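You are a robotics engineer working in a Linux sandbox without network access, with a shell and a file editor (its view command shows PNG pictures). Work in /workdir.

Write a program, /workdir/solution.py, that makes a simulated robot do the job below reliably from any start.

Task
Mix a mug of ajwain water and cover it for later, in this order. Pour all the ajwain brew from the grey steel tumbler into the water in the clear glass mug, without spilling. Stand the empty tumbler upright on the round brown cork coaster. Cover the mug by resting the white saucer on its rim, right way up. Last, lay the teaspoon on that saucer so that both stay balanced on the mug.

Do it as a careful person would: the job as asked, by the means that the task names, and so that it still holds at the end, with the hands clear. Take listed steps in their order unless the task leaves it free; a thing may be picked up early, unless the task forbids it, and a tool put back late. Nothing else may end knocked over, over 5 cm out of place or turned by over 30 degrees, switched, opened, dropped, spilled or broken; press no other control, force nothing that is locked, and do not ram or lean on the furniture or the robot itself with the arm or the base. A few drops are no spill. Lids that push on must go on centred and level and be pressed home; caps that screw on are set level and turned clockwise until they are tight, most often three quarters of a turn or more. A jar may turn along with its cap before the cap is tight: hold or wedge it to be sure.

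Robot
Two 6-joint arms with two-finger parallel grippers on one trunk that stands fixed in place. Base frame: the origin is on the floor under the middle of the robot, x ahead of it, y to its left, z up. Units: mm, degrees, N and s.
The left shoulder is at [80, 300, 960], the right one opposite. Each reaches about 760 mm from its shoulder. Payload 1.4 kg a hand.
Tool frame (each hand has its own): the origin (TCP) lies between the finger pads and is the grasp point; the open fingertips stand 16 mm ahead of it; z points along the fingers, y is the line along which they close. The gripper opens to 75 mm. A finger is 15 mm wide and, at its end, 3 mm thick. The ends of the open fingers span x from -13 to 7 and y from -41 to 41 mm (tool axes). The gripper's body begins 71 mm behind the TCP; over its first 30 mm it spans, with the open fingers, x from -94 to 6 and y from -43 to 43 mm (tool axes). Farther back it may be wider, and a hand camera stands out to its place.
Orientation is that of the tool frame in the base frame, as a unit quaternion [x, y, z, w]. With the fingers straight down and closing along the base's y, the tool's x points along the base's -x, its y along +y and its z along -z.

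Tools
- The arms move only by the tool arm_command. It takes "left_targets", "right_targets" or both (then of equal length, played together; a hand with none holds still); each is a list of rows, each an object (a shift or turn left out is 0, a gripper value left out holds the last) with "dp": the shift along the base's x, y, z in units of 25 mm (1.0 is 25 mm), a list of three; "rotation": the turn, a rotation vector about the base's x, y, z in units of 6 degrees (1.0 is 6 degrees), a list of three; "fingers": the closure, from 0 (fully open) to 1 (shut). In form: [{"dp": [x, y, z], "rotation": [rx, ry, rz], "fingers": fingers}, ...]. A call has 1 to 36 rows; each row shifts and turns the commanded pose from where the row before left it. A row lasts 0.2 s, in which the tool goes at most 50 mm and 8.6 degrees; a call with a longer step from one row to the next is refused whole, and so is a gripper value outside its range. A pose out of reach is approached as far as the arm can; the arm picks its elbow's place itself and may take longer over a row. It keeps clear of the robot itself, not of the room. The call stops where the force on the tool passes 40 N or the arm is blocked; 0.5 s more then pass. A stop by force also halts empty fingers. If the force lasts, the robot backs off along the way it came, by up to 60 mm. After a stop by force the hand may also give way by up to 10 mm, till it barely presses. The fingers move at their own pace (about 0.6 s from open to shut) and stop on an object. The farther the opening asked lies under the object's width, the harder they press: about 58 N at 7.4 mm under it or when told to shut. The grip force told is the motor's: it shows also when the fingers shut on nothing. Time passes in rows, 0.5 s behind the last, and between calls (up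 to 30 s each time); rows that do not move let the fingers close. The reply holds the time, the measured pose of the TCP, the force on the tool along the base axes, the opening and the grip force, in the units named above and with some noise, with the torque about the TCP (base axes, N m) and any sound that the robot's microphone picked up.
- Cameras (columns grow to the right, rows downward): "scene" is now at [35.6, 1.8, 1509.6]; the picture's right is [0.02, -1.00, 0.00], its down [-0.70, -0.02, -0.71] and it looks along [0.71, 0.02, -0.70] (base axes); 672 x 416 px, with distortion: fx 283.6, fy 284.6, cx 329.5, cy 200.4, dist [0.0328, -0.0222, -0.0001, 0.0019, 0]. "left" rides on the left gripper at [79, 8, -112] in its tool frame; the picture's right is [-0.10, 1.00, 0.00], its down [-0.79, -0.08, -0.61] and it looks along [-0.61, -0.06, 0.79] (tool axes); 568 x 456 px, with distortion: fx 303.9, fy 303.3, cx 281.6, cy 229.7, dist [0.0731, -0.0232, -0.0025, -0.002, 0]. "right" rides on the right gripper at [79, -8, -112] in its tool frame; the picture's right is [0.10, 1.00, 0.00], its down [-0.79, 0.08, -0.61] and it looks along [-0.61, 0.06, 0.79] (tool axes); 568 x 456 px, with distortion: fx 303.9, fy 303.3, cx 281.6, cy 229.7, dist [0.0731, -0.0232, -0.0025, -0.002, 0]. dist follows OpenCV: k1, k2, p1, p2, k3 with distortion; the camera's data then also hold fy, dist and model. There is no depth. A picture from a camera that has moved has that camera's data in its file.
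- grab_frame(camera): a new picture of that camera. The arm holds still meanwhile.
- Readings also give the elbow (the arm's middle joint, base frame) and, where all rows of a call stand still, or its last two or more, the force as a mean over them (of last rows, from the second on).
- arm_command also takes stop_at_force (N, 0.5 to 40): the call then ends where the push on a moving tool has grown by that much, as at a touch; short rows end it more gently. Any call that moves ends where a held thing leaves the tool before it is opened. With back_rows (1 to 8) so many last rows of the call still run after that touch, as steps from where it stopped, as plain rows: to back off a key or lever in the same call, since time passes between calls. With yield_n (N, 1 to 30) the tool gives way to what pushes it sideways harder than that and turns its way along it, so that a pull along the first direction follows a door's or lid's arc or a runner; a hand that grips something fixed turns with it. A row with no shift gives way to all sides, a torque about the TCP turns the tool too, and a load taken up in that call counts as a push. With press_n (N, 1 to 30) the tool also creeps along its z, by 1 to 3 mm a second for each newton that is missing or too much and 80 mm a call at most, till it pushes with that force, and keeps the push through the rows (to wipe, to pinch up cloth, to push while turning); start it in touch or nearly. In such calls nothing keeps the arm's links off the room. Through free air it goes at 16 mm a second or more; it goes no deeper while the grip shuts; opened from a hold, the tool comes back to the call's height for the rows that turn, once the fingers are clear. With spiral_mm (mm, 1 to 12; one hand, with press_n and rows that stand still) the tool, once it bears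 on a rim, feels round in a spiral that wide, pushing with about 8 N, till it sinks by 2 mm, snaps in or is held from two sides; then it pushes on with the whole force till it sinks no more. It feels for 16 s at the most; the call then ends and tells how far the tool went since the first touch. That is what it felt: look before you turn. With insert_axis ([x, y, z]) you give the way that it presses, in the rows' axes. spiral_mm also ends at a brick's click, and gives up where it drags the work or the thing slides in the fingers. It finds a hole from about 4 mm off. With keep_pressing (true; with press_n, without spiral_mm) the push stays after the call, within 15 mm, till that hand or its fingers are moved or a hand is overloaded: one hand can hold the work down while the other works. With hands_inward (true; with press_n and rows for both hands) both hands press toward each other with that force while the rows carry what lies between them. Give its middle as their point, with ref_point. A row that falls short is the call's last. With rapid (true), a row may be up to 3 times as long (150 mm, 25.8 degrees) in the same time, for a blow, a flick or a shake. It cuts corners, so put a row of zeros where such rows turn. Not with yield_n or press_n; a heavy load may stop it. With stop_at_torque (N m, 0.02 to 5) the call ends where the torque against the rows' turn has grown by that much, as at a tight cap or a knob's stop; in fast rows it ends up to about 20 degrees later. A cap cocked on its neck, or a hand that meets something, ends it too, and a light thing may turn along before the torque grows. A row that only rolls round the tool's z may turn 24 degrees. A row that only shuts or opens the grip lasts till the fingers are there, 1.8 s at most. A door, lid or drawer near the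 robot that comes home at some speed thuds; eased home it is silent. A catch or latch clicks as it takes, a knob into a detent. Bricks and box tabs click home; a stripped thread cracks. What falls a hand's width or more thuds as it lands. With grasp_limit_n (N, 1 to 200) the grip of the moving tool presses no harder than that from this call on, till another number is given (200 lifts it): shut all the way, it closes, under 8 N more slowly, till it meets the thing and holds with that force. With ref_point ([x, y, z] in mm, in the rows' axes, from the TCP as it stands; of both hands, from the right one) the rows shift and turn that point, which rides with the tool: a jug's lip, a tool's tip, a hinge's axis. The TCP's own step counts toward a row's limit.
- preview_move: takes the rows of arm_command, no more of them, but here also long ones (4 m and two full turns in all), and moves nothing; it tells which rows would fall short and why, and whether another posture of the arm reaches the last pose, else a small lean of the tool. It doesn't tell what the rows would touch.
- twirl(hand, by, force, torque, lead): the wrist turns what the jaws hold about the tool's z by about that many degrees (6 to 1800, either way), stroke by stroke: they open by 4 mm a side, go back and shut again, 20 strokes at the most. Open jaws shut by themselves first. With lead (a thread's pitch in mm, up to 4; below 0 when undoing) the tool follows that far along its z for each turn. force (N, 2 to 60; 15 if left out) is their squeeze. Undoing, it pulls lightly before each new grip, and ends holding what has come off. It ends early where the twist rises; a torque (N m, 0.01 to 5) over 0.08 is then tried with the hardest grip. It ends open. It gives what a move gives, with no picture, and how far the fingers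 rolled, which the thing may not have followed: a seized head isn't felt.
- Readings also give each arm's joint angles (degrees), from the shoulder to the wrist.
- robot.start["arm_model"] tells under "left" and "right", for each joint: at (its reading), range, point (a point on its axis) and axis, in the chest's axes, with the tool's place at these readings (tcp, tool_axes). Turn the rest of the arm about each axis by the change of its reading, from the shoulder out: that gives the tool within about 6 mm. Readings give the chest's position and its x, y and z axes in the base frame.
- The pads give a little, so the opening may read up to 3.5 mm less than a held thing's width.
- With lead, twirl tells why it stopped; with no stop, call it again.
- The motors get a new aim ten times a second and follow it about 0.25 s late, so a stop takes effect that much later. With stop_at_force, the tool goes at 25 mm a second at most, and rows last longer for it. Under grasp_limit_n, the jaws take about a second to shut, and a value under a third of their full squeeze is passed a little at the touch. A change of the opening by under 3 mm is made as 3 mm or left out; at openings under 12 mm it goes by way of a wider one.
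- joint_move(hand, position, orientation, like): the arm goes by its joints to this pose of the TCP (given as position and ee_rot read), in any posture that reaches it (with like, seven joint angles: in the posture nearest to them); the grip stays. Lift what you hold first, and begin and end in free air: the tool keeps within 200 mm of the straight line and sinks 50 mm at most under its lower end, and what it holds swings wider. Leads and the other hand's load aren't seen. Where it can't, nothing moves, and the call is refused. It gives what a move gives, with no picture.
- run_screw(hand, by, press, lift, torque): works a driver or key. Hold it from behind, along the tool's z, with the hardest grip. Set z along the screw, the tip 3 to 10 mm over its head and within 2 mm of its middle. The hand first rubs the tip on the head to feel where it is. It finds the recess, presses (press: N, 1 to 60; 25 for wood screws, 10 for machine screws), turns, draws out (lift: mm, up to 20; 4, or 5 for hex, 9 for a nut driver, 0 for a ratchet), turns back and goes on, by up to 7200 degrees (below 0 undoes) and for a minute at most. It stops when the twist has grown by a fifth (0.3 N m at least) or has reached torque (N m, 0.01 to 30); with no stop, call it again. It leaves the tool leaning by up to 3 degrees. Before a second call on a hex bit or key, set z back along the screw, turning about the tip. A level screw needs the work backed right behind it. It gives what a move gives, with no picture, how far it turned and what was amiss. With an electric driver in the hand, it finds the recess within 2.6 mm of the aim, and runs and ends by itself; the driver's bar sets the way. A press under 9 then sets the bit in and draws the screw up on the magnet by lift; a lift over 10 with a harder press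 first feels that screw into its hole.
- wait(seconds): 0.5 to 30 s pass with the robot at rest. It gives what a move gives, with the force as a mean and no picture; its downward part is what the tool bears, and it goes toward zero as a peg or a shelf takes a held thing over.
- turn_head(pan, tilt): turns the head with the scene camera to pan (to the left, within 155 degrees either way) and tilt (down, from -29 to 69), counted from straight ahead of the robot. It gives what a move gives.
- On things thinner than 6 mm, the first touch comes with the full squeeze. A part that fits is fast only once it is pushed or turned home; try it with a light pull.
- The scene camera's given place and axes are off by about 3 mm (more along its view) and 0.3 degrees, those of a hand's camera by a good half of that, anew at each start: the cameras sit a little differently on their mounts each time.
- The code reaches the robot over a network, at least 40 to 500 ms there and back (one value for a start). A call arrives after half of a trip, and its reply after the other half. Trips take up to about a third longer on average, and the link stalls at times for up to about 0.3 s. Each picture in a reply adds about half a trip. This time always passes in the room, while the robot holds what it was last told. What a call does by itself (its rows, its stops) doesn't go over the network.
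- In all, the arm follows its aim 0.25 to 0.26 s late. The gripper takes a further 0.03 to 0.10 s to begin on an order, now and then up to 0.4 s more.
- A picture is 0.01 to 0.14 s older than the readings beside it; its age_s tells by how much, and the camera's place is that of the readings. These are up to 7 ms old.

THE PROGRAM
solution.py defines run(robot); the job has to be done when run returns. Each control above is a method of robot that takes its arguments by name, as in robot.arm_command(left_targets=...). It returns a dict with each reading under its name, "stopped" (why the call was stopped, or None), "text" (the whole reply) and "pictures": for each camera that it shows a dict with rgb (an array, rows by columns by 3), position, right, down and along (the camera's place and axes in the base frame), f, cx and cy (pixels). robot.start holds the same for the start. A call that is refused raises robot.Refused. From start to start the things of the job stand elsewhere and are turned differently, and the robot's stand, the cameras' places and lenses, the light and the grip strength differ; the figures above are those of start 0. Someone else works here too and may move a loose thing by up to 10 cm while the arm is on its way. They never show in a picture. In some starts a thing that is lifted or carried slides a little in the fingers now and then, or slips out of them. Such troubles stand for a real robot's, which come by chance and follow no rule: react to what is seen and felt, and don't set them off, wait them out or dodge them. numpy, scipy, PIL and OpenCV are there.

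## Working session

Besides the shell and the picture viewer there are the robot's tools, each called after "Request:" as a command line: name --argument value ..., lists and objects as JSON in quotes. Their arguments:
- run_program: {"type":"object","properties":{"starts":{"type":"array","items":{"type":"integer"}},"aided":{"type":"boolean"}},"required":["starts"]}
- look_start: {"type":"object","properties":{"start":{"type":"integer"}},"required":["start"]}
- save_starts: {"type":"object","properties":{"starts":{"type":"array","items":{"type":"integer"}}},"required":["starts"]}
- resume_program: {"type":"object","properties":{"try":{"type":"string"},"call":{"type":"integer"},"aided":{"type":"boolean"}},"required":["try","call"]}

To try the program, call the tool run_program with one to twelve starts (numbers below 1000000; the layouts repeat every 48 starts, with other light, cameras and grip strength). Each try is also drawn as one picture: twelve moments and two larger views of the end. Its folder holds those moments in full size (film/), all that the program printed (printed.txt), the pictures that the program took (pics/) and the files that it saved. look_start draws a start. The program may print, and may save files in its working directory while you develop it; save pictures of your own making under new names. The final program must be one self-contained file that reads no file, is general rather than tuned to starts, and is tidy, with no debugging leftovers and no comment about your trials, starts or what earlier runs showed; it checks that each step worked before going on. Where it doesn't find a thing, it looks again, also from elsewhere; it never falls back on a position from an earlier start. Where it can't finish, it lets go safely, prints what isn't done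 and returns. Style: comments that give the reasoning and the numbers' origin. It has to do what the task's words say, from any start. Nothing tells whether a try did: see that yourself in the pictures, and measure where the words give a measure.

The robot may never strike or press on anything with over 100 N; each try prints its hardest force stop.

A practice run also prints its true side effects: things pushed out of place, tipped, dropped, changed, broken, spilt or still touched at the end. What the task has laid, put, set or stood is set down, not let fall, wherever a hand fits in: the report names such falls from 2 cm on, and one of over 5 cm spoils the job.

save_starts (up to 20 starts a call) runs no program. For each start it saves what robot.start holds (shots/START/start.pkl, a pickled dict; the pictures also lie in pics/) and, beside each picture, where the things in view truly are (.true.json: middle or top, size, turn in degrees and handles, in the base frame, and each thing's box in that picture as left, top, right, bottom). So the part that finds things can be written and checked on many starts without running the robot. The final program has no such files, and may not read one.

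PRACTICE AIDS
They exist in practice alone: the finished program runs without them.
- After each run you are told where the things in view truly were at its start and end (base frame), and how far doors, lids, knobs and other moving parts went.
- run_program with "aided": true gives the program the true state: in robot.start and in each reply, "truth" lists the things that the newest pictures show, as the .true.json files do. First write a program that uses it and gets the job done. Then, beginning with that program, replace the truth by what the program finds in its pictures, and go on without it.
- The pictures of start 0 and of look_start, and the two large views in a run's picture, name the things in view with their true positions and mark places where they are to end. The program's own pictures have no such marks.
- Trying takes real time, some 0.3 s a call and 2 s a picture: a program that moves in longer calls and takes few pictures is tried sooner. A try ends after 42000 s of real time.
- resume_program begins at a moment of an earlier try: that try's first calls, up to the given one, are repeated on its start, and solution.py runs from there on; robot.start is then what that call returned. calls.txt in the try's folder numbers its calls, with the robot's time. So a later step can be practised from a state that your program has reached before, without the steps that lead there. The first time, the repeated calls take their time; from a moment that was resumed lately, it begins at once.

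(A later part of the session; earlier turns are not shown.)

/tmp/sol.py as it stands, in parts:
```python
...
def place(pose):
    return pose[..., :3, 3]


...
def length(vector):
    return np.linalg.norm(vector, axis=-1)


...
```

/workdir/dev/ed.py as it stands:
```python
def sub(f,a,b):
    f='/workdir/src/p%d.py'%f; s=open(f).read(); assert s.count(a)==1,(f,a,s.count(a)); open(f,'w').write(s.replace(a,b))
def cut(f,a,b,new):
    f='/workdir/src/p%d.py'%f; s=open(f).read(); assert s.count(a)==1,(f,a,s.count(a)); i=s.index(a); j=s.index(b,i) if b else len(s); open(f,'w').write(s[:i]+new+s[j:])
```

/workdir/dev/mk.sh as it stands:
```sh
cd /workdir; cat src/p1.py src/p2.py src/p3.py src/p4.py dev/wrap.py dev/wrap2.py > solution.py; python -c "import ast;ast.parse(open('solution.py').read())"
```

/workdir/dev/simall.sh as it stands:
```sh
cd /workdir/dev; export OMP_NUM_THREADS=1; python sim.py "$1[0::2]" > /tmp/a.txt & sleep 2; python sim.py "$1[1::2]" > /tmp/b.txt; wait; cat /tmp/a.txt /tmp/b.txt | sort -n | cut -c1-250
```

```bash
cd /workdir/dev && PYTHONPATH=. python -c "
from ed import *
sub(4,'(length(place(down)) / 6) ** 2','(length(place(down)) / 5) ** 2')
" && sh simall.sh "list(range(48))"
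```

```text
0 11s 202 22 tum:L1 12 0 [off 0 lean 0 sl 68 gap 100] 4 sau:R0 1 12 tea:R15 9 [off 0 lean 4 sl 11 gap 100] Done.
1 17s 217 19 tum:L0 19 0 [off 0 lean 0 sl 60 gap 54] 2 sau:R0 1 42 tea:L21 28 [off 0 lean 14 sl 11 gap 51] Done.
2 13s 208 14 tum:L0 13 0 [off 0 lean 0 sl 54 gap 71] 2 sau:R0 1 20 tea:L6 7 [off 10 lean 4 sl 16 gap 100] Done.
3 15s 202 17 tum:L0 15 0 [off 0 lean 0 sl 71 gap 57] 2 sau:L1 1 58 tea:R6 45 [off 10 lean 8 sl 11 gap 84] Done.
4 13s 208 17 tum:L0 16 0 [off 0 lean 0 sl 62 gap 100] 2 sau:R1 1 30 tea:R6 16 [off 0 lean 0 sl 9 gap 100] Done.
5 14s 201 14 tum:L0 13 0 [off 0 lean 0 sl 49 gap 64] 2 sau:R0 1 8 tea:R15 5 [off 10 lean 4 sl 31 gap 69] Done.
6 11s 209 50 tum:R1 11 29 [off 0 lean 6 sl 9 gap 48] 2 sau:R1 1 16 tea:R21 7 [off 10 lean 4 sl 14 gap 85] Done.
7 9s 197 15 tum:R0 14 2 [off 0 lean 0 sl 29 gap 48] 4 sau:R0 1 34 tea:R6 20 [off 10 lean 0 sl 14 gap 96] Done.
8 15s 202 13 tum:L0 13 0 [off 0 lean 0 sl 62 gap 100] 3 sau:R0 1 47 tea:R9 4 [off 10 lean 4 sl 58 gap 100] Done.
9 14s 222 16 tum:L0 15 0 [off 0 lean 0 sl 44 gap 100] 2 sau:R0 1 12 tea:R12 7 [off 10 lean 4 sl 14 gap 100] Done.
10 12s 202 14 tum:L0 14 0 [off 0 lean 0 sl 62 gap 89] 3 sau:R1 1 8 tea:R15 4 [off 10 lean 4 sl 46 gap 100] Done.
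11 13s 219 14 tum:L0 13 1 [off 0 lean 0 sl 29 gap 68] 2 sau:R1 1 14 tea:L12 11 [off 10 lean 4 sl 8 gap 100] Done.
12 17s 204 14 tum:L0 13 1 [off 0 lean 0 sl 62 gap 43] 2 sau:R1 1 9 tea:R15 6 [off 10 lean 4 sl 29 gap 34] Done.
13 10s 207 35 tum:R1 11 11 [off 0 lean 3 sl 15 gap 78] 2 sau:R0 1 47 tea:R21 26 [off 10 lean 14 sl 10 gap 100] Done.
14 17s 244 74 tum:R0 14 0r [off 253 lean 0 sl 56 gap 100] 19 tum:L0 19 [off 0 lean 3 sl 6 gap 85] 8 sau:R0 1 23 tea:R21 14 [off 10 lean 8 sl 15 gap 89] Done.
15 12s 209 13 tum:L0 13 0 [off 0 lean 0 sl 56 gap 100] 3 sau:R0 1 7 tea:R15 4 [off 10 lean 4 sl 39 gap 100] Done.
16 12s 203 13 tum:L0 13 0 [off 0 lean 0 sl 46 gap 100] 2 sau:R1 1 41 tea:R6 4 [off 10 lean 4 sl 56 gap 100] Done.
17 11s 206 15 tum:L0 13 0 [off 0 lean 0 sl 70 gap 82] 2 sau:R0 1 13 tea:R21 4 [off 10 lean 4 sl 53 gap 100] Done.
18 9s 201 20 tum:L0 19 0 [off 0 lean 0 sl 68 gap 100] 4 sau:R1 1 25 tea:R21 17 [off 0 lean 8 sl 14 gap 100] Done.
19 9s 216 36 tum:L1 25 0 [off 0 lean 0 sl 57 gap 100] 2 sau:R1 1 70 tea:R6 56 [off 10 lean 12 sl 11 gap 100] Done.
20 11s 207 17 tum:L0 16 0 [off 0 lean 0 sl 70 gap 100] 2 sau:R1 1 7 tea:R15 5 [off 10 lean 4 sl 34 gap 100] Done.
21 10s 204 13 tum:L0 13 0 [off 0 lean 0 sl 55 gap 45] 2 sau:R1 1 18 tea:L6 5 [off 10 lean 4 sl 39 gap 100] Done.
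22 28s 250 72 tum:R2 31 0 [off 0 lean 0 sl 36 gap 69] 2 sau:R1 1 54r tea:L6 0r [off 255 lean 0 sl 45 gap 62] 97 tea:R0 59 [off 10 lean 12 sl 9 gap 100] Done.
23 23s 221 19 tum:L0 18 0 [off 0 lean 0 sl 59 gap 100] 2 sau:R0 1 84 tea:L21 24 [off 10 lean 14 sl 14 gap 100] Done.
24 13s 219 116 tum:L2 53 24 [off 0 lean 6 sl 13 gap 100] 2 sau:R1 1 110 tea:R0 58 [off 10 lean 12 sl 9 gap 100] Done.
25 25s 233 73 tum:R0 13 0r [off 331 lean 0 sl 60 gap 46] 151 tum:R3 111 [off 8 lean 12 sl 2 gap 29] 2 sau:R0 1 23 tea:R6 4 [off 10 lean 4 sl 56 gap 100] Done.
26 17s 205 16 tum:L0 15 0 [off 0 lean 0 sl 56 gap 100] 2 sau:R0 1 26 tea:L21 16 [off 0 lean 8 sl 15 gap 100] Done.
27 18s 196 13 tum:L0 13 0 [off 0 lean 0 sl 62 gap 100] 2 sau:R1 1 9 tea:R12 7 [off 10 lean 4 sl 14 gap 100] Done.
28 23s 220 15 tum:L0 13 1 [off 0 lean 0 sl 29 gap 100] 2 sau:L0 1 91 tea:L0 6 [off 10 lean 4 sl 25 gap 100] Done.
29 16s 194 15 tum:L0 13 0 [off 0 lean 0 sl 52 gap 67] 2 sau:R0 1 7 tea:R16 5 [off 10 lean 4 sl 34 gap 61] Done.
30 53s 238 74 tum:L0 13 10r [off 277 lean 0 sl 45 gap 67] 329 tum:R3 289 [off 20 lean 12 sl 2 gap 9] 2 sau:R0 1 32 tea:R21 25 [off 10 lean 14 sl 12 gap 50] Done.
31 18s 205 73 tum:R1 11 48 [off 4 lean 6 sl 3 gap 100] 3 sau:R1 1 11 tea:R15 7 [off 10 lean 4 sl 12 gap 100] Done.
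32 16s 217 19 tum:L0 19 0 [off 0 lean 0 sl 39 gap 66] 3 sau:R0 1 49 tea:R15 29 [off 0 lean 14 sl 10 gap 81] Done.
33 13s 208 22 tum:L1 11 0 [off 0 lean 0 sl 68 gap 100] 2 sau:R0 1 73 tea:L21 40 [off 8 lean 14 sl 9 gap 97] Done.
34 17s 213 73 tum:L0 13 161 [off 12 lean 9 sl 4 gap 31] 4 sau:R0 1 22 tea:L15 5 [off 10 lean 4 sl 34 gap 95] Done.
35 15s 207 19 tum:L0 19 0 [off 0 lean 0 sl 70 gap 100] 2 sau:R0 1 57 tea:L6 44 [off 0 lean 8 sl 9 gap 100] Done.
36 21s 204 28 tum:L0 14 12 [off 0 lean 0 sl 39 gap 41] 2 sau:R1 1 9 tea:R15 7 [off 10 lean 4 sl 14 gap 32] Done.
37 22s 209 29 tum:L1 11 6 [off 0 lean 0 sl 12 gap 47] 2 sau:R1 1 10 tea:R15 6 [off 10 lean 4 sl 27 gap 32] Done.
38 11s 200 16 tum:L0 14 0 [off 0 lean 0 sl 57 gap 100] 4 sau:R0 1 9 tea:R15 4 [off 10 lean 4 sl 43 gap 100] Done.
39 11s 202 14 tum:L0 13 0 [off 0 lean 0 sl 60 gap 54] 2 sau:R1 1 7 tea:R15 4 [off 10 lean 4 sl 43 gap 71] Done.
40 27s 245 73 tum:R0 13 11r [off 292 lean 0 sl 53 gap 78] 102 tum:L1 91 [off 0 lean 6 sl 2 gap 20] 2 sau:R0 1 57 tea:R21 6 [off 10 lean 4 sl 24 gap 63] Done.
41 15s 202 15 tum:L0 14 0 [off 0 lean 0 sl 56 gap 100] 2 sau:R1 1 9 tea:R12 7 [off 10 lean 4 sl 18 gap 100] Done.
42 10s 207 15 tum:L0 13 0 [off 0 lean 0 sl 67 gap 100] 2 sau:R1 1 7 tea:R12 5 [off 10 lean 4 sl 35 gap 100] Done.
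43 16s 189 16 tum:L0 13 2 [off 0 lean 0 sl 68 gap 46] 2 sau:R0 1 5 tea:R16 4 [off 10 lean 4 sl 44 gap 39] Done.
44 10s 222 15 tum:R0 13 2 [off 0 lean 0 sl 24 gap 24] 2 sau:L0 1 11 tea:R15 6 [off 10 lean 4 sl 21 gap 100] Done.
45 14s 218 24 tum:L0 13 11 [off 0 lean 3 sl 15 gap 59] 2 sau:R0 1 14 tea:L21 4 [off 10 lean 4 sl 41 gap 100] Done.
46 11s 197 36 tum:R1 11 15 [off 0 lean 3 sl 10 gap 36] 2 sau:R0 1 7 tea:R13 5 [off 10 lean 4 sl 34 gap 87] Done.
47 11s 208 34 tum:L1 23 0 [off 0 lean 0 sl 63 gap 100] 2 sau:R1 1 67 tea:R6 53 [off 0 lean 12 sl 12 gap 100] Done.
```

```bash
cd /workdir && sh dev/mk.sh
```

```text
(no output)
```

Request:
run_program --starts '[25,30,34,40,22,24]' --aided true

```text
start 25: the program ran to its end; ended at 760 s after 366 calls; force stops 0; side effects: none; picture: runs/015_start25/film.png
truly, at the start (base frame, mm): steel tumbler middle [463.0, -36.0, 957.0], turned -70.0 degrees; glass mug middle [544.0, -175.0, 955.0], turned -77.0 degrees; coaster middle [812.0, -112.0, 913.0], turned 7.0 degrees; saucer middle [719.0, -361.0, 920.0], turned 50.0 degrees; rim of the glass mug top [541.0, -160.0, 1000.0], turned 91.0 degrees; teaspoon middle [419.0, -203.0, 918.0], turned 92.0 degrees; top drawer middle [622.0, 440.0, 779.0], slid to 0.0 (shut 0.0, open 475.0); right counter cupboard door middle [424.0, -459.0, 511.0], turned to 0.0 degrees (shut 0.0, open 108.0); second drawer middle [622.0, 440.0, 635.0], slid to 0.0 (shut 0.0, open 475.0)
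truly, at the end (base frame, mm): steel tumbler middle [800.0, -115.0, 963.0], turned -75.0 degrees; glass mug middle [544.0, -174.0, 955.0], turned -77.0 degrees; coaster middle [812.0, -112.0, 913.0], turned 7.0 degrees; saucer middle [551.0, -156.0, 1009.0], turned 67.0 degrees; rim of the glass mug top [541.0, -160.0, 1000.0], turned 91.0 degrees; teaspoon middle [528.0, -176.0, 1016.0], turned 33.0 degrees
truly, parts that move: top drawer slides from 0 (shut) to 475 (open) mm: 0 at the start, 0 to 0 on the way, 0 at the end; right counter cupboard door turns from 0 (shut) to 108 (open) degrees: 0 at the start, 0 to 0 on the way, 0 at the end; second drawer slides from 0 (shut) to 475 (open) mm: 0 at the start, 0 to 0 on the way, 0 at the end; grinder dial turns from 0 (shut) to 144 (open) degrees: 0 at the start, 0 to 0 on the way, 0 at the end; kettle switch turns from 0 (shut) to 14 (open) degrees: 0 at the start, 0 to 0 on the way, 0 at the end; kettle lid turns from 0 (shut) to 82 (open) degrees: -0 at the start, -0 to -0 on the way, -0 at the end; kitchen scale tare button slides from 0 (shut) to 2 (open) mm: -0 at the start, -0 to -0 on the way, -0 at the end; left counter cupboard door turns from 0 (shut) to 108 (open) degrees: 0 at the start, 0 to 0 on the way, 0 at the end
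trouble: cannot find the saucer
trouble: cannot find the saucer
trouble: cannot find the saucer
trouble: cannot find the saucer
Done.

start 30: the program ran to its end; ended at 261 s after 110 calls; force stops 2, the hardest at 43 N; side effects: none; picture: runs/015_start30/film.png
truly, at the start (base frame, mm): steel tumbler middle [463.0, 68.0, 957.0], turned -178.0 degrees; glass mug middle [632.0, 90.0, 955.0], turned 54.0 degrees; coaster middle [761.0, 57.0, 913.0], turned -86.0 degrees; saucer middle [650.0, -198.0, 920.0], turned 116.0 degrees; rim of the glass mug top [623.0, 78.0, 1000.0], turned -138.0 degrees; teaspoon middle [438.0, -63.0, 918.0], turned -125.0 degrees; kitchen scale tare button middle [628.0, 459.0, 929.0], slid to -0.0 (shut 0.0, open 2.0)
truly, at the end (base frame, mm): steel tumbler middle [502.0, 144.0, 957.0], turned -134.0 degrees; glass mug middle [632.0, 90.0, 955.0], turned 54.0 degrees; coaster middle [761.0, 57.0, 913.0], turned -87.0 degrees; saucer middle [650.0, -198.0, 920.0], turned 116.0 degrees; rim of the glass mug top [623.0, 78.0, 1000.0], turned -138.0 degrees; teaspoon middle [438.0, -63.0, 918.0], turned -125.0 degrees; kitchen scale tare button middle [628.0, 459.0, 929.0], slid to -0.0 (shut 0.0, open 2.0)
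truly, parts that move: kitchen scale tare button slides from 0 (shut) to 2 (open) mm: -0 at the start, -0 to -0 on the way, -0 at the end; grinder dial turns from 0 (shut) to 144 (open) degrees: 0 at the start, 0 to 0 on the way, 0 at the end; kettle switch turns from 0 (shut) to 14 (open) degrees: 0 at the start, 0 to 0 on the way, 0 at the end; kettle lid turns from 0 (shut) to 82 (open) degrees: -0 at the start, -0 to -0 on the way, -0 at the end; narrow unit drawer slides from 0 (shut) to 475 (open) mm: 0 at the start, 0 to 0 on the way, 0 at the end; left counter cupboard door turns from 0 (shut) to 108 (open) degrees: 0 at the start, 0 to 0 on the way, 0 at the end
trouble: the left arm was stopped (stopped in row 5 (left hand): the force on the tool passed its limit at 43 N (the readings are from after the stop); the commanded pose is now the measured one)
trouble: the left arm was stopped (stopped in row 10 (left hand): the force on the tool passed its limit at 42 N (the readings are from after the stop); the commanded pose is now the measured one)
trouble: neither arm can take the tumbler to its place
trouble: neither arm can take the tumbler to its place
Cannot go on: neither arm can take the tumbler to its place. Not done: stand the tumbler on the coaster; cover the mug with the saucer; lay the teaspoon on the saucer

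start 34: the program ran to its end; ended at 351 s after 165 calls; force stops 0; side effects: none; picture: runs/015_start34/film.png
truly, at the start (base frame, mm): steel tumbler middle [532.0, 161.0, 957.0], turned -94.0 degrees; glass mug middle [569.0, 43.0, 955.0], turned 114.0 degrees; coaster middle [788.0, 44.0, 913.0], turned 61.0 degrees; saucer middle [642.0, -187.0, 920.0], turned -113.0 degrees; rim of the glass mug top [575.0, 29.0, 1000.0], turned -78.0 degrees; teaspoon middle [426.0, -178.0, 918.0], turned 107.0 degrees; right counter cupboard door middle [424.0, -259.0, 511.0], turned to 0.0 degrees (shut 0.0, open 108.0); kitchen scale tare button middle [678.0, 459.0, 929.0], slid to -0.0 (shut 0.0, open 2.0); left counter cupboard door middle [424.0, 139.0, 511.0], turned to 0.0 degrees (shut 0.0, open 108.0)
truly, at the end (base frame, mm): steel tumbler middle [764.0, 52.0, 963.0], turned -100.0 degrees; glass mug middle [569.0, 43.0, 955.0], turned 114.0 degrees; coaster middle [788.0, 44.0, 913.0], turned 61.0 degrees; saucer middle [575.0, 30.0, 1008.0], turned -112.0 degrees; rim of the glass mug top [575.0, 29.0, 1000.0], turned -78.0 degrees; teaspoon middle [563.0, 19.0, 1021.0], turned 30.0 degrees
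truly, parts that move: right counter cupboard door turns from 0 (shut) to 108 (open) degrees: 0 at the start, 0 to 0 on the way, 0 at the end; kitchen scale tare button slides from 0 (shut) to 2 (open) mm: -0 at the start, -0 to -0 on the way, -0 at the end; left counter cupboard door turns from 0 (shut) to 108 (open) degrees: 0 at the start, 0 to 0 on the way, 0 at the end; grinder dial turns from 0 (shut) to 144 (open) degrees: 0 at the start, 0 to 0 on the way, 0 at the end; kettle switch turns from 0 (shut) to 14 (open) degrees: 0 at the start, 0 to 0 on the way, 0 at the end; kettle lid turns from 0 (shut) to 82 (open) degrees: -0 at the start, -0 to -0 on the way, -0 at the end; narrow unit drawer slides from 0 (shut) to 475 (open) mm: 0 at the start, 0 to 0 on the way, 0 at the end; top drawer slides from 0 (shut) to 475 (open) mm: 0 at the start, 0 to 0 on the way, 0 at the end
Done.

start 40: the program ran to its end; ended at 832 s after 332 calls; force stops 0; side effects: steel tumbler tipped; steel tumbler on the floor; steel tumbler was dropped, not set down; picture: runs/015_start40/film.png
truly, at the start (base frame, mm): steel tumbler middle [460.0, 161.0, 957.0], turned 8.0 degrees; glass mug middle [592.0, 30.0, 955.0], turned 84.0 degrees; coaster middle [765.0, 27.0, 913.0], turned -138.0 degrees; saucer middle [644.0, -145.0, 920.0], turned -9.0 degrees; rim of the glass mug top [591.0, 15.0, 1000.0], turned -108.0 degrees; teaspoon middle [513.0, -48.0, 918.0], turned -95.0 degrees; right counter cupboard door middle [424.0, -259.0, 511.0], turned to 0.0 degrees (shut 0.0, open 108.0); kitchen scale tare button middle [678.0, 459.0, 929.0], slid to -0.0 (shut 0.0, open 2.0); left counter cupboard door middle [424.0, 139.0, 511.0], turned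 to 0.0 degrees (shut 0.0, open 108.0)
truly, at the end (base frame, mm): glass mug middle [592.0, 30.0, 955.0], turned 85.0 degrees; coaster middle [765.0, 27.0, 913.0], turned -138.0 degrees; saucer middle [644.0, -145.0, 920.0], turned -9.0 degrees; rim of the glass mug top [591.0, 15.0, 1000.0], turned -107.0 degrees; teaspoon middle [513.0, -48.0, 918.0], turned -95.0 degrees
truly, parts that move: right counter cupboard door turns from 0 (shut) to 108 (open) degrees: 0 at the start, 0 to 0 on the way, 0 at the end; kitchen scale tare button slides from 0 (shut) to 2 (open) mm: -0 at the start, -0 to -0 on the way, -0 at the end; left counter cupboard door turns from 0 (shut) to 108 (open) degrees: 0 at the start, 0 to 0 on the way, 0 at the end; grinder dial turns from 0 (shut) to 144 (open) degrees: 0 at the start, 0 to 0 on the way, 0 at the end; kettle switch turns from 0 (shut) to 14 (open) degrees: 0 at the start, 0 to 0 on the way, 0 at the end; kettle lid turns from 0 (shut) to 82 (open) degrees: -0 at the start, -0 to -0 on the way, -0 at the end; top drawer slides from 0 (shut) to 475 (open) mm: 0 at the start, 0 to 0 on the way, 0 at the end
trouble: the tumbler does not sit well on the coaster
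trouble: neither arm can take the tumbler to its place
trouble: neither arm can take the tumbler to its place
trouble: neither arm can take the tumbler to its place
Cannot go on: neither arm can take the tumbler to its place. Not done: stand the tumbler on the coaster; cover the mug with the saucer; lay the teaspoon on the saucer

start 22: the program ran to its end; ended at 331 s after 172 calls; force stops 0; side effects: none; picture: runs/015_start22/film.png
truly, at the start (base frame, mm): steel tumbler middle [471.0, 80.0, 957.0], turned -144.0 degrees; glass mug middle [758.0, -50.0, 955.0], turned 50.0 degrees; coaster middle [609.0, 133.0, 913.0], turned -137.0 degrees; saucer middle [690.0, -306.0, 920.0], turned -82.0 degrees; rim of the glass mug top [748.0, -61.0, 1000.0], turned -142.0 degrees; teaspoon middle [555.0, -112.0, 918.0], turned -82.0 degrees; kitchen scale tare button middle [678.0, 409.0, 929.0], slid to -0.0 (shut 0.0, open 2.0); right counter cupboard door middle [424.0, -309.0, 511.0], turned to 0.0 degrees (shut 0.0, open 108.0); top drawer middle [622.0, 590.0, 779.0], slid to 0.0 (shut 0.0, open 475.0); left counter cupboard door middle [424.0, 89.0, 511.0], turned to 0.0 degrees (shut 0.0, open 108.0)
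truly, at the end (base frame, mm): steel tumbler middle [607.0, 134.0, 963.0], turned -170.0 degrees; glass mug middle [758.0, -50.0, 955.0], turned 49.0 degrees; coaster middle [609.0, 133.0, 913.0], turned -138.0 degrees; saucer middle [753.0, -60.0, 1008.0], turned -61.0 degrees; rim of the glass mug top [748.0, -61.0, 1000.0], turned -143.0 degrees; teaspoon middle [713.0, -25.0, 1016.0], turned -14.0 degrees
truly, parts that move: kitchen scale tare button slides from 0 (shut) to 2 (open) mm: -0 at the start, -0 to -0 on the way, -0 at the end; right counter cupboard door turns from 0 (shut) to 108 (open) degrees: 0 at the start, 0 to 0 on the way, 0 at the end; top drawer slides from 0 (shut) to 475 (open) mm: 0 at the start, 0 to 0 on the way, 0 at the end; left counter cupboard door turns from 0 (shut) to 108 (open) degrees: 0 at the start, 0 to 0 on the way, 0 at the end; grinder dial turns from 0 (shut) to 144 (open) degrees: 0 at the start, 0 to 0 on the way, 0 at the end; kettle switch turns from 0 (shut) to 14 (open) degrees: 0 at the start, 0 to 0 on the way, 0 at the end; kettle lid turns from 0 (shut) to 82 (open) degrees: -0 at the start, -0 to -0 on the way, -0 at the end; narrow unit drawer slides from 0 (shut) to 475 (open) mm: 0 at the start, 0 to 0 on the way, 0 at the end
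Done.

start 24: the program ran to its end; ended at 339 s after 158 calls; force stops 0; side effects: none; picture: runs/015_start24/film.png
truly, at the start (base frame, mm): steel tumbler middle [642.0, 321.0, 957.0], turned 57.0 degrees; glass mug middle [743.0, -9.0, 955.0], turned 9.0 degrees; coaster middle [816.0, 230.0, 913.0], turned 78.0 degrees; saucer middle [641.0, -170.0, 920.0], turned -76.0 degrees; rim of the glass mug top [728.0, -11.0, 1000.0], turned 177.0 degrees; teaspoon middle [545.0, 53.0, 918.0], turned 76.0 degrees; left counter cupboard door middle [524.0, 239.0, 511.0], turned to 0.0 degrees (shut 0.0, open 108.0); right counter cupboard door middle [524.0, -159.0, 511.0], turned to 0.0 degrees (shut 0.0, open 108.0); narrow unit drawer middle [724.0, -560.0, 781.0], slid to 0.0 (shut 0.0, open 475.0)
truly, at the end (base frame, mm): steel tumbler middle [792.0, 232.0, 963.0], turned 45.0 degrees; glass mug middle [743.0, -9.0, 955.0], turned 9.0 degrees; coaster middle [816.0, 230.0, 913.0], turned 78.0 degrees; saucer middle [641.0, -170.0, 920.0], turned -77.0 degrees; rim of the glass mug top [728.0, -11.0, 1000.0], turned 177.0 degrees; teaspoon middle [545.0, 53.0, 918.0], turned 76.0 degrees
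truly, parts that move: left counter cupboard door turns from 0 (shut) to 108 (open) degrees: 0 at the start, 0 to 0 on the way, 0 at the end; right counter cupboard door turns from 0 (shut) to 108 (open) degrees: 0 at the start, 0 to 0 on the way, 0 at the end; narrow unit drawer slides from 0 (shut) to 475 (open) mm: 0 at the start, 0 to 0 on the way, 0 at the end; grinder dial turns from 0 (shut) to 144 (open) degrees: 0 at the start, 0 to 0 on the way, 0 at the end; kettle switch turns from 0 (shut) to 14 (open) degrees: 0 at the start, 0 to 0 on the way, 0 at the end; kitchen scale tare button slides from 0 (shut) to 2 (open) mm: -0 at the start, -0 to -0 on the way, -0 at the end; kettle lid turns from 0 (shut) to 82 (open) degrees: -0 at the start, -0 to -0 on the way, -0 at the end; top drawer slides from 0 (shut) to 475 (open) mm: 0 at the start, 0 to 0 on the way, 0 at the end
trouble: the tumbler does not sit well on the coaster
trouble: neither arm can take the tumbler to its place
trouble: neither arm can take the tumbler to its place
trouble: neither arm can take the tumbler to its place
Cannot go on: neither arm can take the tumbler to its place. Not done: stand the tumbler on the coaster; cover the mug with the saucer; lay the teaspoon on the saucer
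```

```bash
cd /workdir && cat runs/015_start24/dev.txt | cut -c1-190
```

```text
     #8 scene  find-sau!  find-coa!  find-tum!  find-mug!  find-tea!
     #10 left  coa+ tum+
     #12 left  sau+
     #14 left  mug+
     #16 left  coa+ tum+
     #18 scene sau+ coa+ tum+ mug+ tea+
     #21 right coa+ tum+
     #23 right coa+ tum+
     #25 right coa+ tum+ mug+0.85/23
     #27 right sau+ coa+ mug+
     #29 scene sau+ coa+ tum+ mug+ tea+
     #30 scene sau+ coa+ tum+ mug+ tea+
fetch tumbler 12.0 53.5533577398183 True
PICK tumbler left 0
     #33 scene sau+ coa+ tum+ mug+ tea+
     #34 left  coa+ tum+
     #36 scene sau+ coa+ mug+ tea+  find-tum?
     #37 left  coa+ tum+0.86/15
 110 #40 line    l err [ 0.2 -0.9  2.2 -0.   0.2 -0.1] w 75.0 | est [636.8 315.7 956.4] 0 | true [642 321 957] tilt 0 yaw 57.0
 113 #44 settle  l err [ 0.5  0.2  0.3 -0.   0.2 -0.1] w 75.0 | est [636.8 315.7 956.4] 0 | true [642 321 957] tilt 0 yaw 57.0
 116 #46 jaws0   l  w 64.0 | est [636.8 315.7 956.4] 0 | true [644 322 958] tilt 3 yaw 54.0
 118 #48 line    l err [ 0.7 -0.3 -1.  -0.   0.2 -0. ] w 64.0 | est [637.6 315.3 984.7] 0 | true [644 322 986] tilt 3 yaw 54.0
     #49 left  coa+ tum+ d[-3.1  1.1  1.7 -0.7  2.   0.4]
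fetch tumbler 12.0 51.723805559652284 True
     #51 left  sau+ coa+ tum+ mug-0.58/6 d[ 0.1 -0.6 -0.4  0.5 -0.4 -0.3]
SET tumbler [500. 180. 910.] lean 0 pitch 20
 128 #53 line    l err [-1.8 -0.6 -2.8 -0.1  0.2  0.1] w 64.0 | est [498.2 179.4 961.7] 0 | true [504 185 961] tilt 1 yaw 38.0
 128 #54 settle  l err [-1.8 -0.6 -2.8 -0.1  0.2  0.1] w 64.0 | est [498.2 179.4 961.7] 0 | true [504 185 961] tilt 1 yaw 38.0
 130 #56 line    l err [ 0.8 -0.4  2.5  0.1 -0.7 -0.2] w 64.0 | est [500.9 179.5 957.2] 1 | true [507 184 957] tilt 0 yaw 38.0
 132 #59 jaws75  l  w 75.0 | est [500.  180.  956.5] 0 | true [506 184 957] tilt 0 yaw 38.0
 136 #61 line    l err [-1.1  0.9 -0.4 -0.1  0.1  0. ] w 75.0 | est [500.  180.  956.5] 0 | true [506 184 957] tilt 0 yaw 38.0
fetch tumbler 111.7238255202507 51.7238255202507 False
PICK tumbler right 1
     #66 scene  find-tum?
     #67 right coa+ tum+
     #69 scene sau+ coa+ tum+ mug+
     #70 right coa+ tum+0.74/20
 164 #73 line    r err [-0.2 -0.6  1.6  0.1 -0.2  0.1] w 75.0 | est [501.3 179.3 956.8] 1 | true [506 184 957] tilt 0 yaw 38.0
 164 #74 settle  r err [-0.2 -0.6  1.6  0.1 -0.2  0.1] w 75.0 | est [501.3 179.3 956.8] 1 | true [506 184 957] tilt 0 yaw 38.0
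 166 #76 jaws0   r  w 64.4 | est [501.3 179.3 956.8] 1 | true [508 186 958] tilt 4 yaw 38.0
 169 #78 line    r err [ 0.5  0.  -0.8 -0.1  0.1  0.1] w 64.4 | est [501.2 178.7 985.9] 1 | true [508 186 986] tilt 4 yaw 38.0
     #79 right coa+0.99/17 tum+ d[-3.6  0.1  2.  -0.1  1.5  0.3]
fetch tumbler 24.39679515191599 53.391616881719884 False
     #81 right coa+1.00/20 tum+0.71/2 mug+0.80/13 d[ 0.1  1.1  0.1 -0.4  5.2 -0.9]
     #82 scene sau+ coa+  find-mug?
     #83 right coa+1.00/13 tum+ mug+ d[ 0.   1.  -0.4 -0.4  5.8 -1.1]
     #86 right tum+ mug+ d[-2.7 -0.6  2.1  0.6  2.5 -1.2]
     #88 right tum-0.63/1
     #89 right tum+ d[ 0.1 -0.6 -0.3  0.4  0.5 -0.2]
     #91 right tum-0.48/15
     #92 right tum-0.46/5
     #94 right coa+ tum+ mug+ d[-0.6 -0.6  0.9  0.5 -2.  -0.8]
     #99 right coa+ tum+ mug+ d[ 1.8  0.3 -0.9 -0.  -0.2 -0.9]
tint 106.12856522990437 0.32053864
fetch tumbler 36.54524443391267 131.23131112931992 True
     #102 right coa+ tum+0.69/3 d[-0.5 -0.7  0.7  0.1 -3.6  1.8]
SET tumbler [500.  180.  912.7] lean 6 pitch 19
 233 #104 line    r err [-0.6  0.1 -1.  -0.1  0.1  0.2] w 62.7 | est [502.8 183.5 965.9] 6 | true [508 187 964] tilt 11 yaw 44.0
 233 #105 settle  r err [-0.6  0.1 -1.  -0.1  0.1  0.2] w 62.7 | est [502.8 183.5 965.9] 6 | true [508 187 964] tilt 11 yaw 44.0
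 235 #107 line    r err [-0.2  0.6  4.8  0.7 -0.6  0.2] w 62.7 | est [503.3 184.2 962.1] 5 | true [508 187 960] tilt 10 yaw 44.0
 238 #110 jaws75  r  w 74.8 | est [500.  180.  959.2] 0 | true [503 179 957] tilt 0 yaw 38.0
 242 #112 line    r err [-1.7 -1.8 -2.5 -0.4  0.3  0.1] w 74.8 | est [500.  180.  959.2] 0 | true [503 179 957] tilt 0 yaw 38.0
fetch tumbler 131.9388886289793 131.43520132622893 False
PICK tumbler left 3
     #117 scene sau+ coa+ tum+ mug+ tea+
     #118 left  sau+ coa+ tum+ mug+ tea+
     #120 scene sau+ coa+ tum+ mug+ tea+
     #121 left  sau+ coa+ tum+ mug-0.42/2
 269 #124 line    l err [ 1.4 -0.7 -0.1 -0.1 -0.2  0.3] w 75.0 | est [496.8 175.6 957.3] 1 | true [503 179 957] tilt 0 yaw 38.0
 269 #125 settle  l err [ 1.4 -0.7 -0.1 -0.1 -0.2  0.3] w 75.0 | est [496.8 175.6 957.3] 1 | true [503 179 957] tilt 0 yaw 38.0
 271 #127 jaws0   l  w 67.0 | est [496.8 175.6 957.3] 1 | true [506 177 958] tilt 3 yaw 47.0
 274 #129 line    l err [ 0.  -0.3  2.1 -0.1 -0.1 -0.1] w 67.0 | est [498.4 174.4 988.7] 0 | true [506 177 990] tilt 3 yaw 47.0
     #130 left  sau+ coa+ tum+ mug+ d[-3.6 -0.5  2.7  0.6  1.7 -1. ]
fetch tumbler 85.27520155911837 135.4709216683089 False
     #132 left  coa+0.79/13 tum+0.67/1 d[-0.5 -0.5  0.6  0.5  0.7 -0.5]
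     #133 scene sau+ mug+ tea+  find-coa?
     #134 left  coa+ tum+0.70/0 d[-0.4 -0.3  0.8  0.4  0.5 -0.5]
SET tumbler [804.6 226.3 919.8] lean 9 pitch 9
 285 #136 line    l err [ 1.1 -0.3  0.3 -0.1  0.4 -0. ] w 67.0 | est [798.4 226.7 973.9] 9 | true [797 232 994] tilt 11 yaw 57.0
 285 #137 settle  l err [ 1.1 -0.3  0.3 -0.1  0.4 -0. ] w 67.0 | est [798.4 226.7 973.9] 9 | true [794 232 985] tilt 10 yaw 57.0
 287 #139 line    l err [-1.8 -0.1 19.8 -0.2 -1.9 -0.1] w 67.0 | est [796.1 226.9 984.2] 11 | true [791 232 983] tilt 11 yaw 57.0
 290 #142 jaws75  l  w 75.0 | est [804.6 226.3 966.3] 0 | true [792 232 963] tilt 0 yaw 45.0
 294 #144 line    l err [ 1.8  0.   9.9 -0.1 -1.9 -0.1] w 75.0 | est [804.6 226.3 966.3] 0 | true [792 232 963] tilt 0 yaw 45.0
     #147 scene sau+ coa+ tum-0.64/16 find-tum=[-24.5  -2.2] mug+ tea+
trouble: the tumbler does not sit well on the coaster
     #148 scene sau+ coa+ tum+ mug+ tea+
fetch tumbler 155.5241684233841 130.61080449161145 False
PICK tumbler left 2
     #151 scene sau+ mug+ tea+  find-tum?
     #152 left  tum+0.86/21
fetch tumbler inf 131.3043255557095 False
trouble: neither arm can take the tumbler to its place
 324 #155 line    l err [-1.4 -0.6 -4.5  0.   0.6 -0. ] w 75.0 | est [781.2 224.7 965.8] 0 | true [792 232 963] tilt 0 yaw 45.0
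     #157 scene sau+ coa+ tum+ mug+ tea+
fetch tumbler inf 131.10934374856825 False
trouble: neither arm can take the tumbler to its place
     #158 scene sau+ coa+ tum+ mug+ tea+
fetch tumbler inf 130.93422382308194 False
trouble: neither arm can take the tumbler to its place
Cannot go on: neither arm can take the tumbler to its place. Not done: stand the tumbler on the coaster; cover the mug with the saucer; lay the teaspoon on the saucer
```

```bash
cd /workdir && cat runs/015_start40/dev.txt | cut -c1-190 | head -90
```

```text
     #8 scene  find-sau!  find-coa!  find-tum!  find-mug!  find-tea!
     #10 left  coa+ mug+0.71/7
     #12 left  sau+
     #14 left  coa+ mug+0.71/35
     #16 left  sau+ coa+ tum+ mug+ tea+
     #18 scene sau+ coa+ tum+ mug+ tea+
     #20 right coa+ mug+0.71/6
     #22 right sau+ coa+ mug+0.66/13 tea+
     #25 right tum+
     #27 right sau+1.00/22 coa+ mug+
     #29 scene sau+ coa+ tum+ mug+ tea+
     #30 scene sau+ coa+ tum+ mug+ tea+
fetch tumbler 72.82239048542641 12.822390485426409 False
PICK tumbler right 0
     #34 scene  find-tum?
     #35 right tum+
     #37 scene sau+ coa+ tum+ mug+0.67/5
     #38 right tum+
 109 #41 line    r err [ 0.7 -0.8 -0.3 -0.2 -0.2 -0.1] w 74.9 | est [452.1 163.2 956.7] 0 | true [460 161 957] tilt 0 yaw 8.0
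 109 #42 settle  r err [ 0.7 -0.8 -0.3 -0.2 -0.2 -0.1] w 74.9 | est [452.1 163.2 956.7] 0 | true [460 161 957] tilt 0 yaw 8.0
 110 #44 jaws0   r  w 67.3 | est [452.1 163.2 956.7] 0 | true [461 162 958] tilt 2 yaw 10.0
 113 #46 line    r err [ 1.1 -0.4 -1.4  0.1  0.1  0.1] w 67.3 | est [453.6 161.4 983.6] 1 | true [461 162 985] tilt 2 yaw 10.0
     #47 right tum+ d[-0.4 -0.8  0.1  1.2 -0.  -2. ]
fetch tumbler 13.230706968234347 12.82202330393201 False
     #49 right tum-0.64/13 mug+0.74/9
     #50 right tum+0.68/3 mug+ d[ 2.1  1.8  3.3 -2.4  8.   4.3]
     #51 scene sau+ coa+ mug+0.71/7
     #52 right tum+0.72/1 mug+0.71/1 d[ 2.1  1.8  3.2 -2.3  8.1  4.2]
     #56 right tum+0.68/1 mug+0.67/24 d[ 1.4  0.7  0.6 -0.2  1.9 -0.9]
     #58 right tum+0.74/1 mug+0.71/13 d[ 1.  -0.5  1.5  0.3  0.3 -0. ]
     #60 right tum+0.66/1 mug+ d[ 0.4 -0.7  0.3  0.4 -0.4  0.1]
     #62 right tum+0.73/0 mug-0.55/7 d[-0.7 -0.1 -0.7  0.1 -0.8 -0.2]
     #67 right tum+ mug+ d[-1.1 -0.7  0.6  0.6  2.6 -0.5]
tint 105.86879534559283 0.2650992
fetch tumbler 35.45552162628334 119.09515711759767 True
     #70 right coa+0.70/1 tum+ d[-2.7  0.8  1.8 -0.5 -1.1 -0.1]
SET tumbler [500.  150.  912.7] lean 6 pitch 17
 183 #72 line    r err [-1.2 -0.4 -3.6 -0.   0.2 -0. ] w 62.6 | est [502.9 152.  963.3] 6 | true [513 151 965] tilt 5 yaw -14.0
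 184 #74 settle  r err [ 0.4  0.  -0.   0.1  0.   0. ] w 62.6 | est [504.6 152.5 967. ] 6 | true [514 152 968] tilt 4 yaw -14.0
 187 #76 line    r err [-0.7  0.2 -0.1  0.2 -0.2  0. ] w 62.6 | est [503.5 152.7 956.9] 6 | true [514 152 958] tilt 4 yaw -14.0
 189 #79 jaws75  r  w 74.9 | est [500.  150.  959.2] 0 | true [511 150 957] tilt 0 yaw -14.0
 193 #81 line    r err [-0.5 -1.  -4.  -0.3  0.1  0. ] w 74.9 | est [500.  150.  959.2] 0 | true [511 150 957] tilt 0 yaw -14.0
fetch tumbler 120.44014853319402 119.02271337018232 False
PICK tumbler left 2
     #86 scene sau+ coa+ tum+ mug+ tea+
     #87 left  sau+ coa+ tum+ mug+ tea+
     #89 scene sau+ coa+ tum+ mug+ tea+
     #90 left  sau+ tum+ mug+
 225 #93 line    l err [ 0.7 -0.7 -0.3  0.  -0.  -0. ] w 74.9 | est [500.5 151.8 958.2] 0 | true [511 150 957] tilt 0 yaw -14.0
 225 #94 settle  l err [ 0.7 -0.7 -0.3  0.  -0.  -0. ] w 74.9 | est [500.5 151.8 958.2] 0 | true [511 150 957] tilt 0 yaw -14.0
 227 #96 jaws0   l  w 67.3 | est [500.5 151.8 958.2] 0 | true [512 148 958] tilt 3 yaw -8.0
 229 #98 line    l err [ 0.6 -0.5  1.9 -0.3 -0.1 -0.4] w 67.3 | est [502.7 150.6 990.7] 1 | true [512 146 990] tilt 3 yaw -9.0
     #99 left  tum+ mug+ d[-1.2 -1.2  0.1  0.9  3.2 -1.5]
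fetch tumbler 68.32827794242404 110.69892846242321 False
     #102 left  coa+ tum-0.48/3
     #103 left  coa+ tum+0.75/1 d[-0.8 -0.4 -0.2 -0.3  2.6  2.9]
     #104 scene sau+ mug+ tea+  find-coa?
     #105 left  coa+ tum+0.66/0 d[-0.8 -0.5 -0.  -0.3  2.4  3. ]
SET tumbler [755.8  28.9 915.6] lean 0 pitch 8
 248 #107 line    l err [-0.   1.5  6.9 -0.4 -0.6  0. ] w 67.3 | est [756.   30.3 977.2] 1 | true [766  24 978] tilt 4 yaw -10.0
 256 #113 settle  l err [ 0.9 -0.9  6.7 -0.3 -0.8  0.1] w 67.3 | est [757.   27.9 977. ] 1 | true [767  24 978] tilt 4 yaw -10.0
 258 #115 line    l err [ 1.9 -0.5 19.7 -1.  -2.3 -0.1] w 67.3 | est [758.5  28.  980.4] 3 | true [769  23 982] tilt 6 yaw -10.0
 261 #118 jaws75  l  w 74.9 | est [755.8  28.9 962.1] 0 | true [768  23 966] tilt 5 yaw -10.0
 265 #120 line    l err [ 1.5 -1.  16.1 -1.1 -2.7 -0.1] w 74.9 | est [755.8  28.9 962.1] 0 | true [710  45 973] tilt 4 yaw -10.0
     #123 scene sau+ coa+ tum-0.28/9 find-tum? mug+ tea+
     #125 scene sau+ coa+ tum-0.26/10 find-tum? mug+ tea+ MOVED tumbler [-1. 21. -9.]
     #127 scene sau+1.00/23 coa+ tum-0.38/12 find-tum? mug+ tea+
     #129 scene sau+ coa+ tum-0.32/5 find-tum? mug+ tea+
     #131 scene sau+ coa+ tum-0.26/0 find-tum? mug+0.74/6 tea+
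     #134 left  sau+ coa+ tea+  find-tum?
     #136 left  sau+ coa+  find-tum?
     #138 left  coa+  find-tum?
     #140 left  mug+  find-tum?
     #142 left  sau+ tum-0.37/16 find-tum? mug+ tea+
     #144 left   find-tum?
     #147 right sau+  find-tum?
     #149 right sau+1.00/14  find-tum?
     #151 right sau+  find-tum?
     #153 right sau+ mug+0.74/6 tea+  find-tum=[ -20.4 -230. ]
trouble: the tumbler does not sit well on the coaster
     #155 scene sau+ coa+ tum-0.32/3 find-tum? mug+ tea+
     #157 scene sau+ coa+ tum-0.35/3 find-tum? mug+ tea+
     #159 scene sau+ coa+ tum-0.31/5 find-tum? mug+0.71/2 tea+
     #161 scene sau+ coa+ tum-0.33/6 find-tum? mug+ tea+
     #163 scene sau+ coa+ tum-0.35/2 find-tum? mug+ tea+
     #166 left  sau+ coa+ tea+  find-tum?
     #168 left  sau+ coa+  find-tum?
     #170 left  coa+  find-tum?
     #172 left  tum-0.43/3 find-tum? mug+
     #174 left  sau+ coa+ mug+ tea+  find-tum?
```

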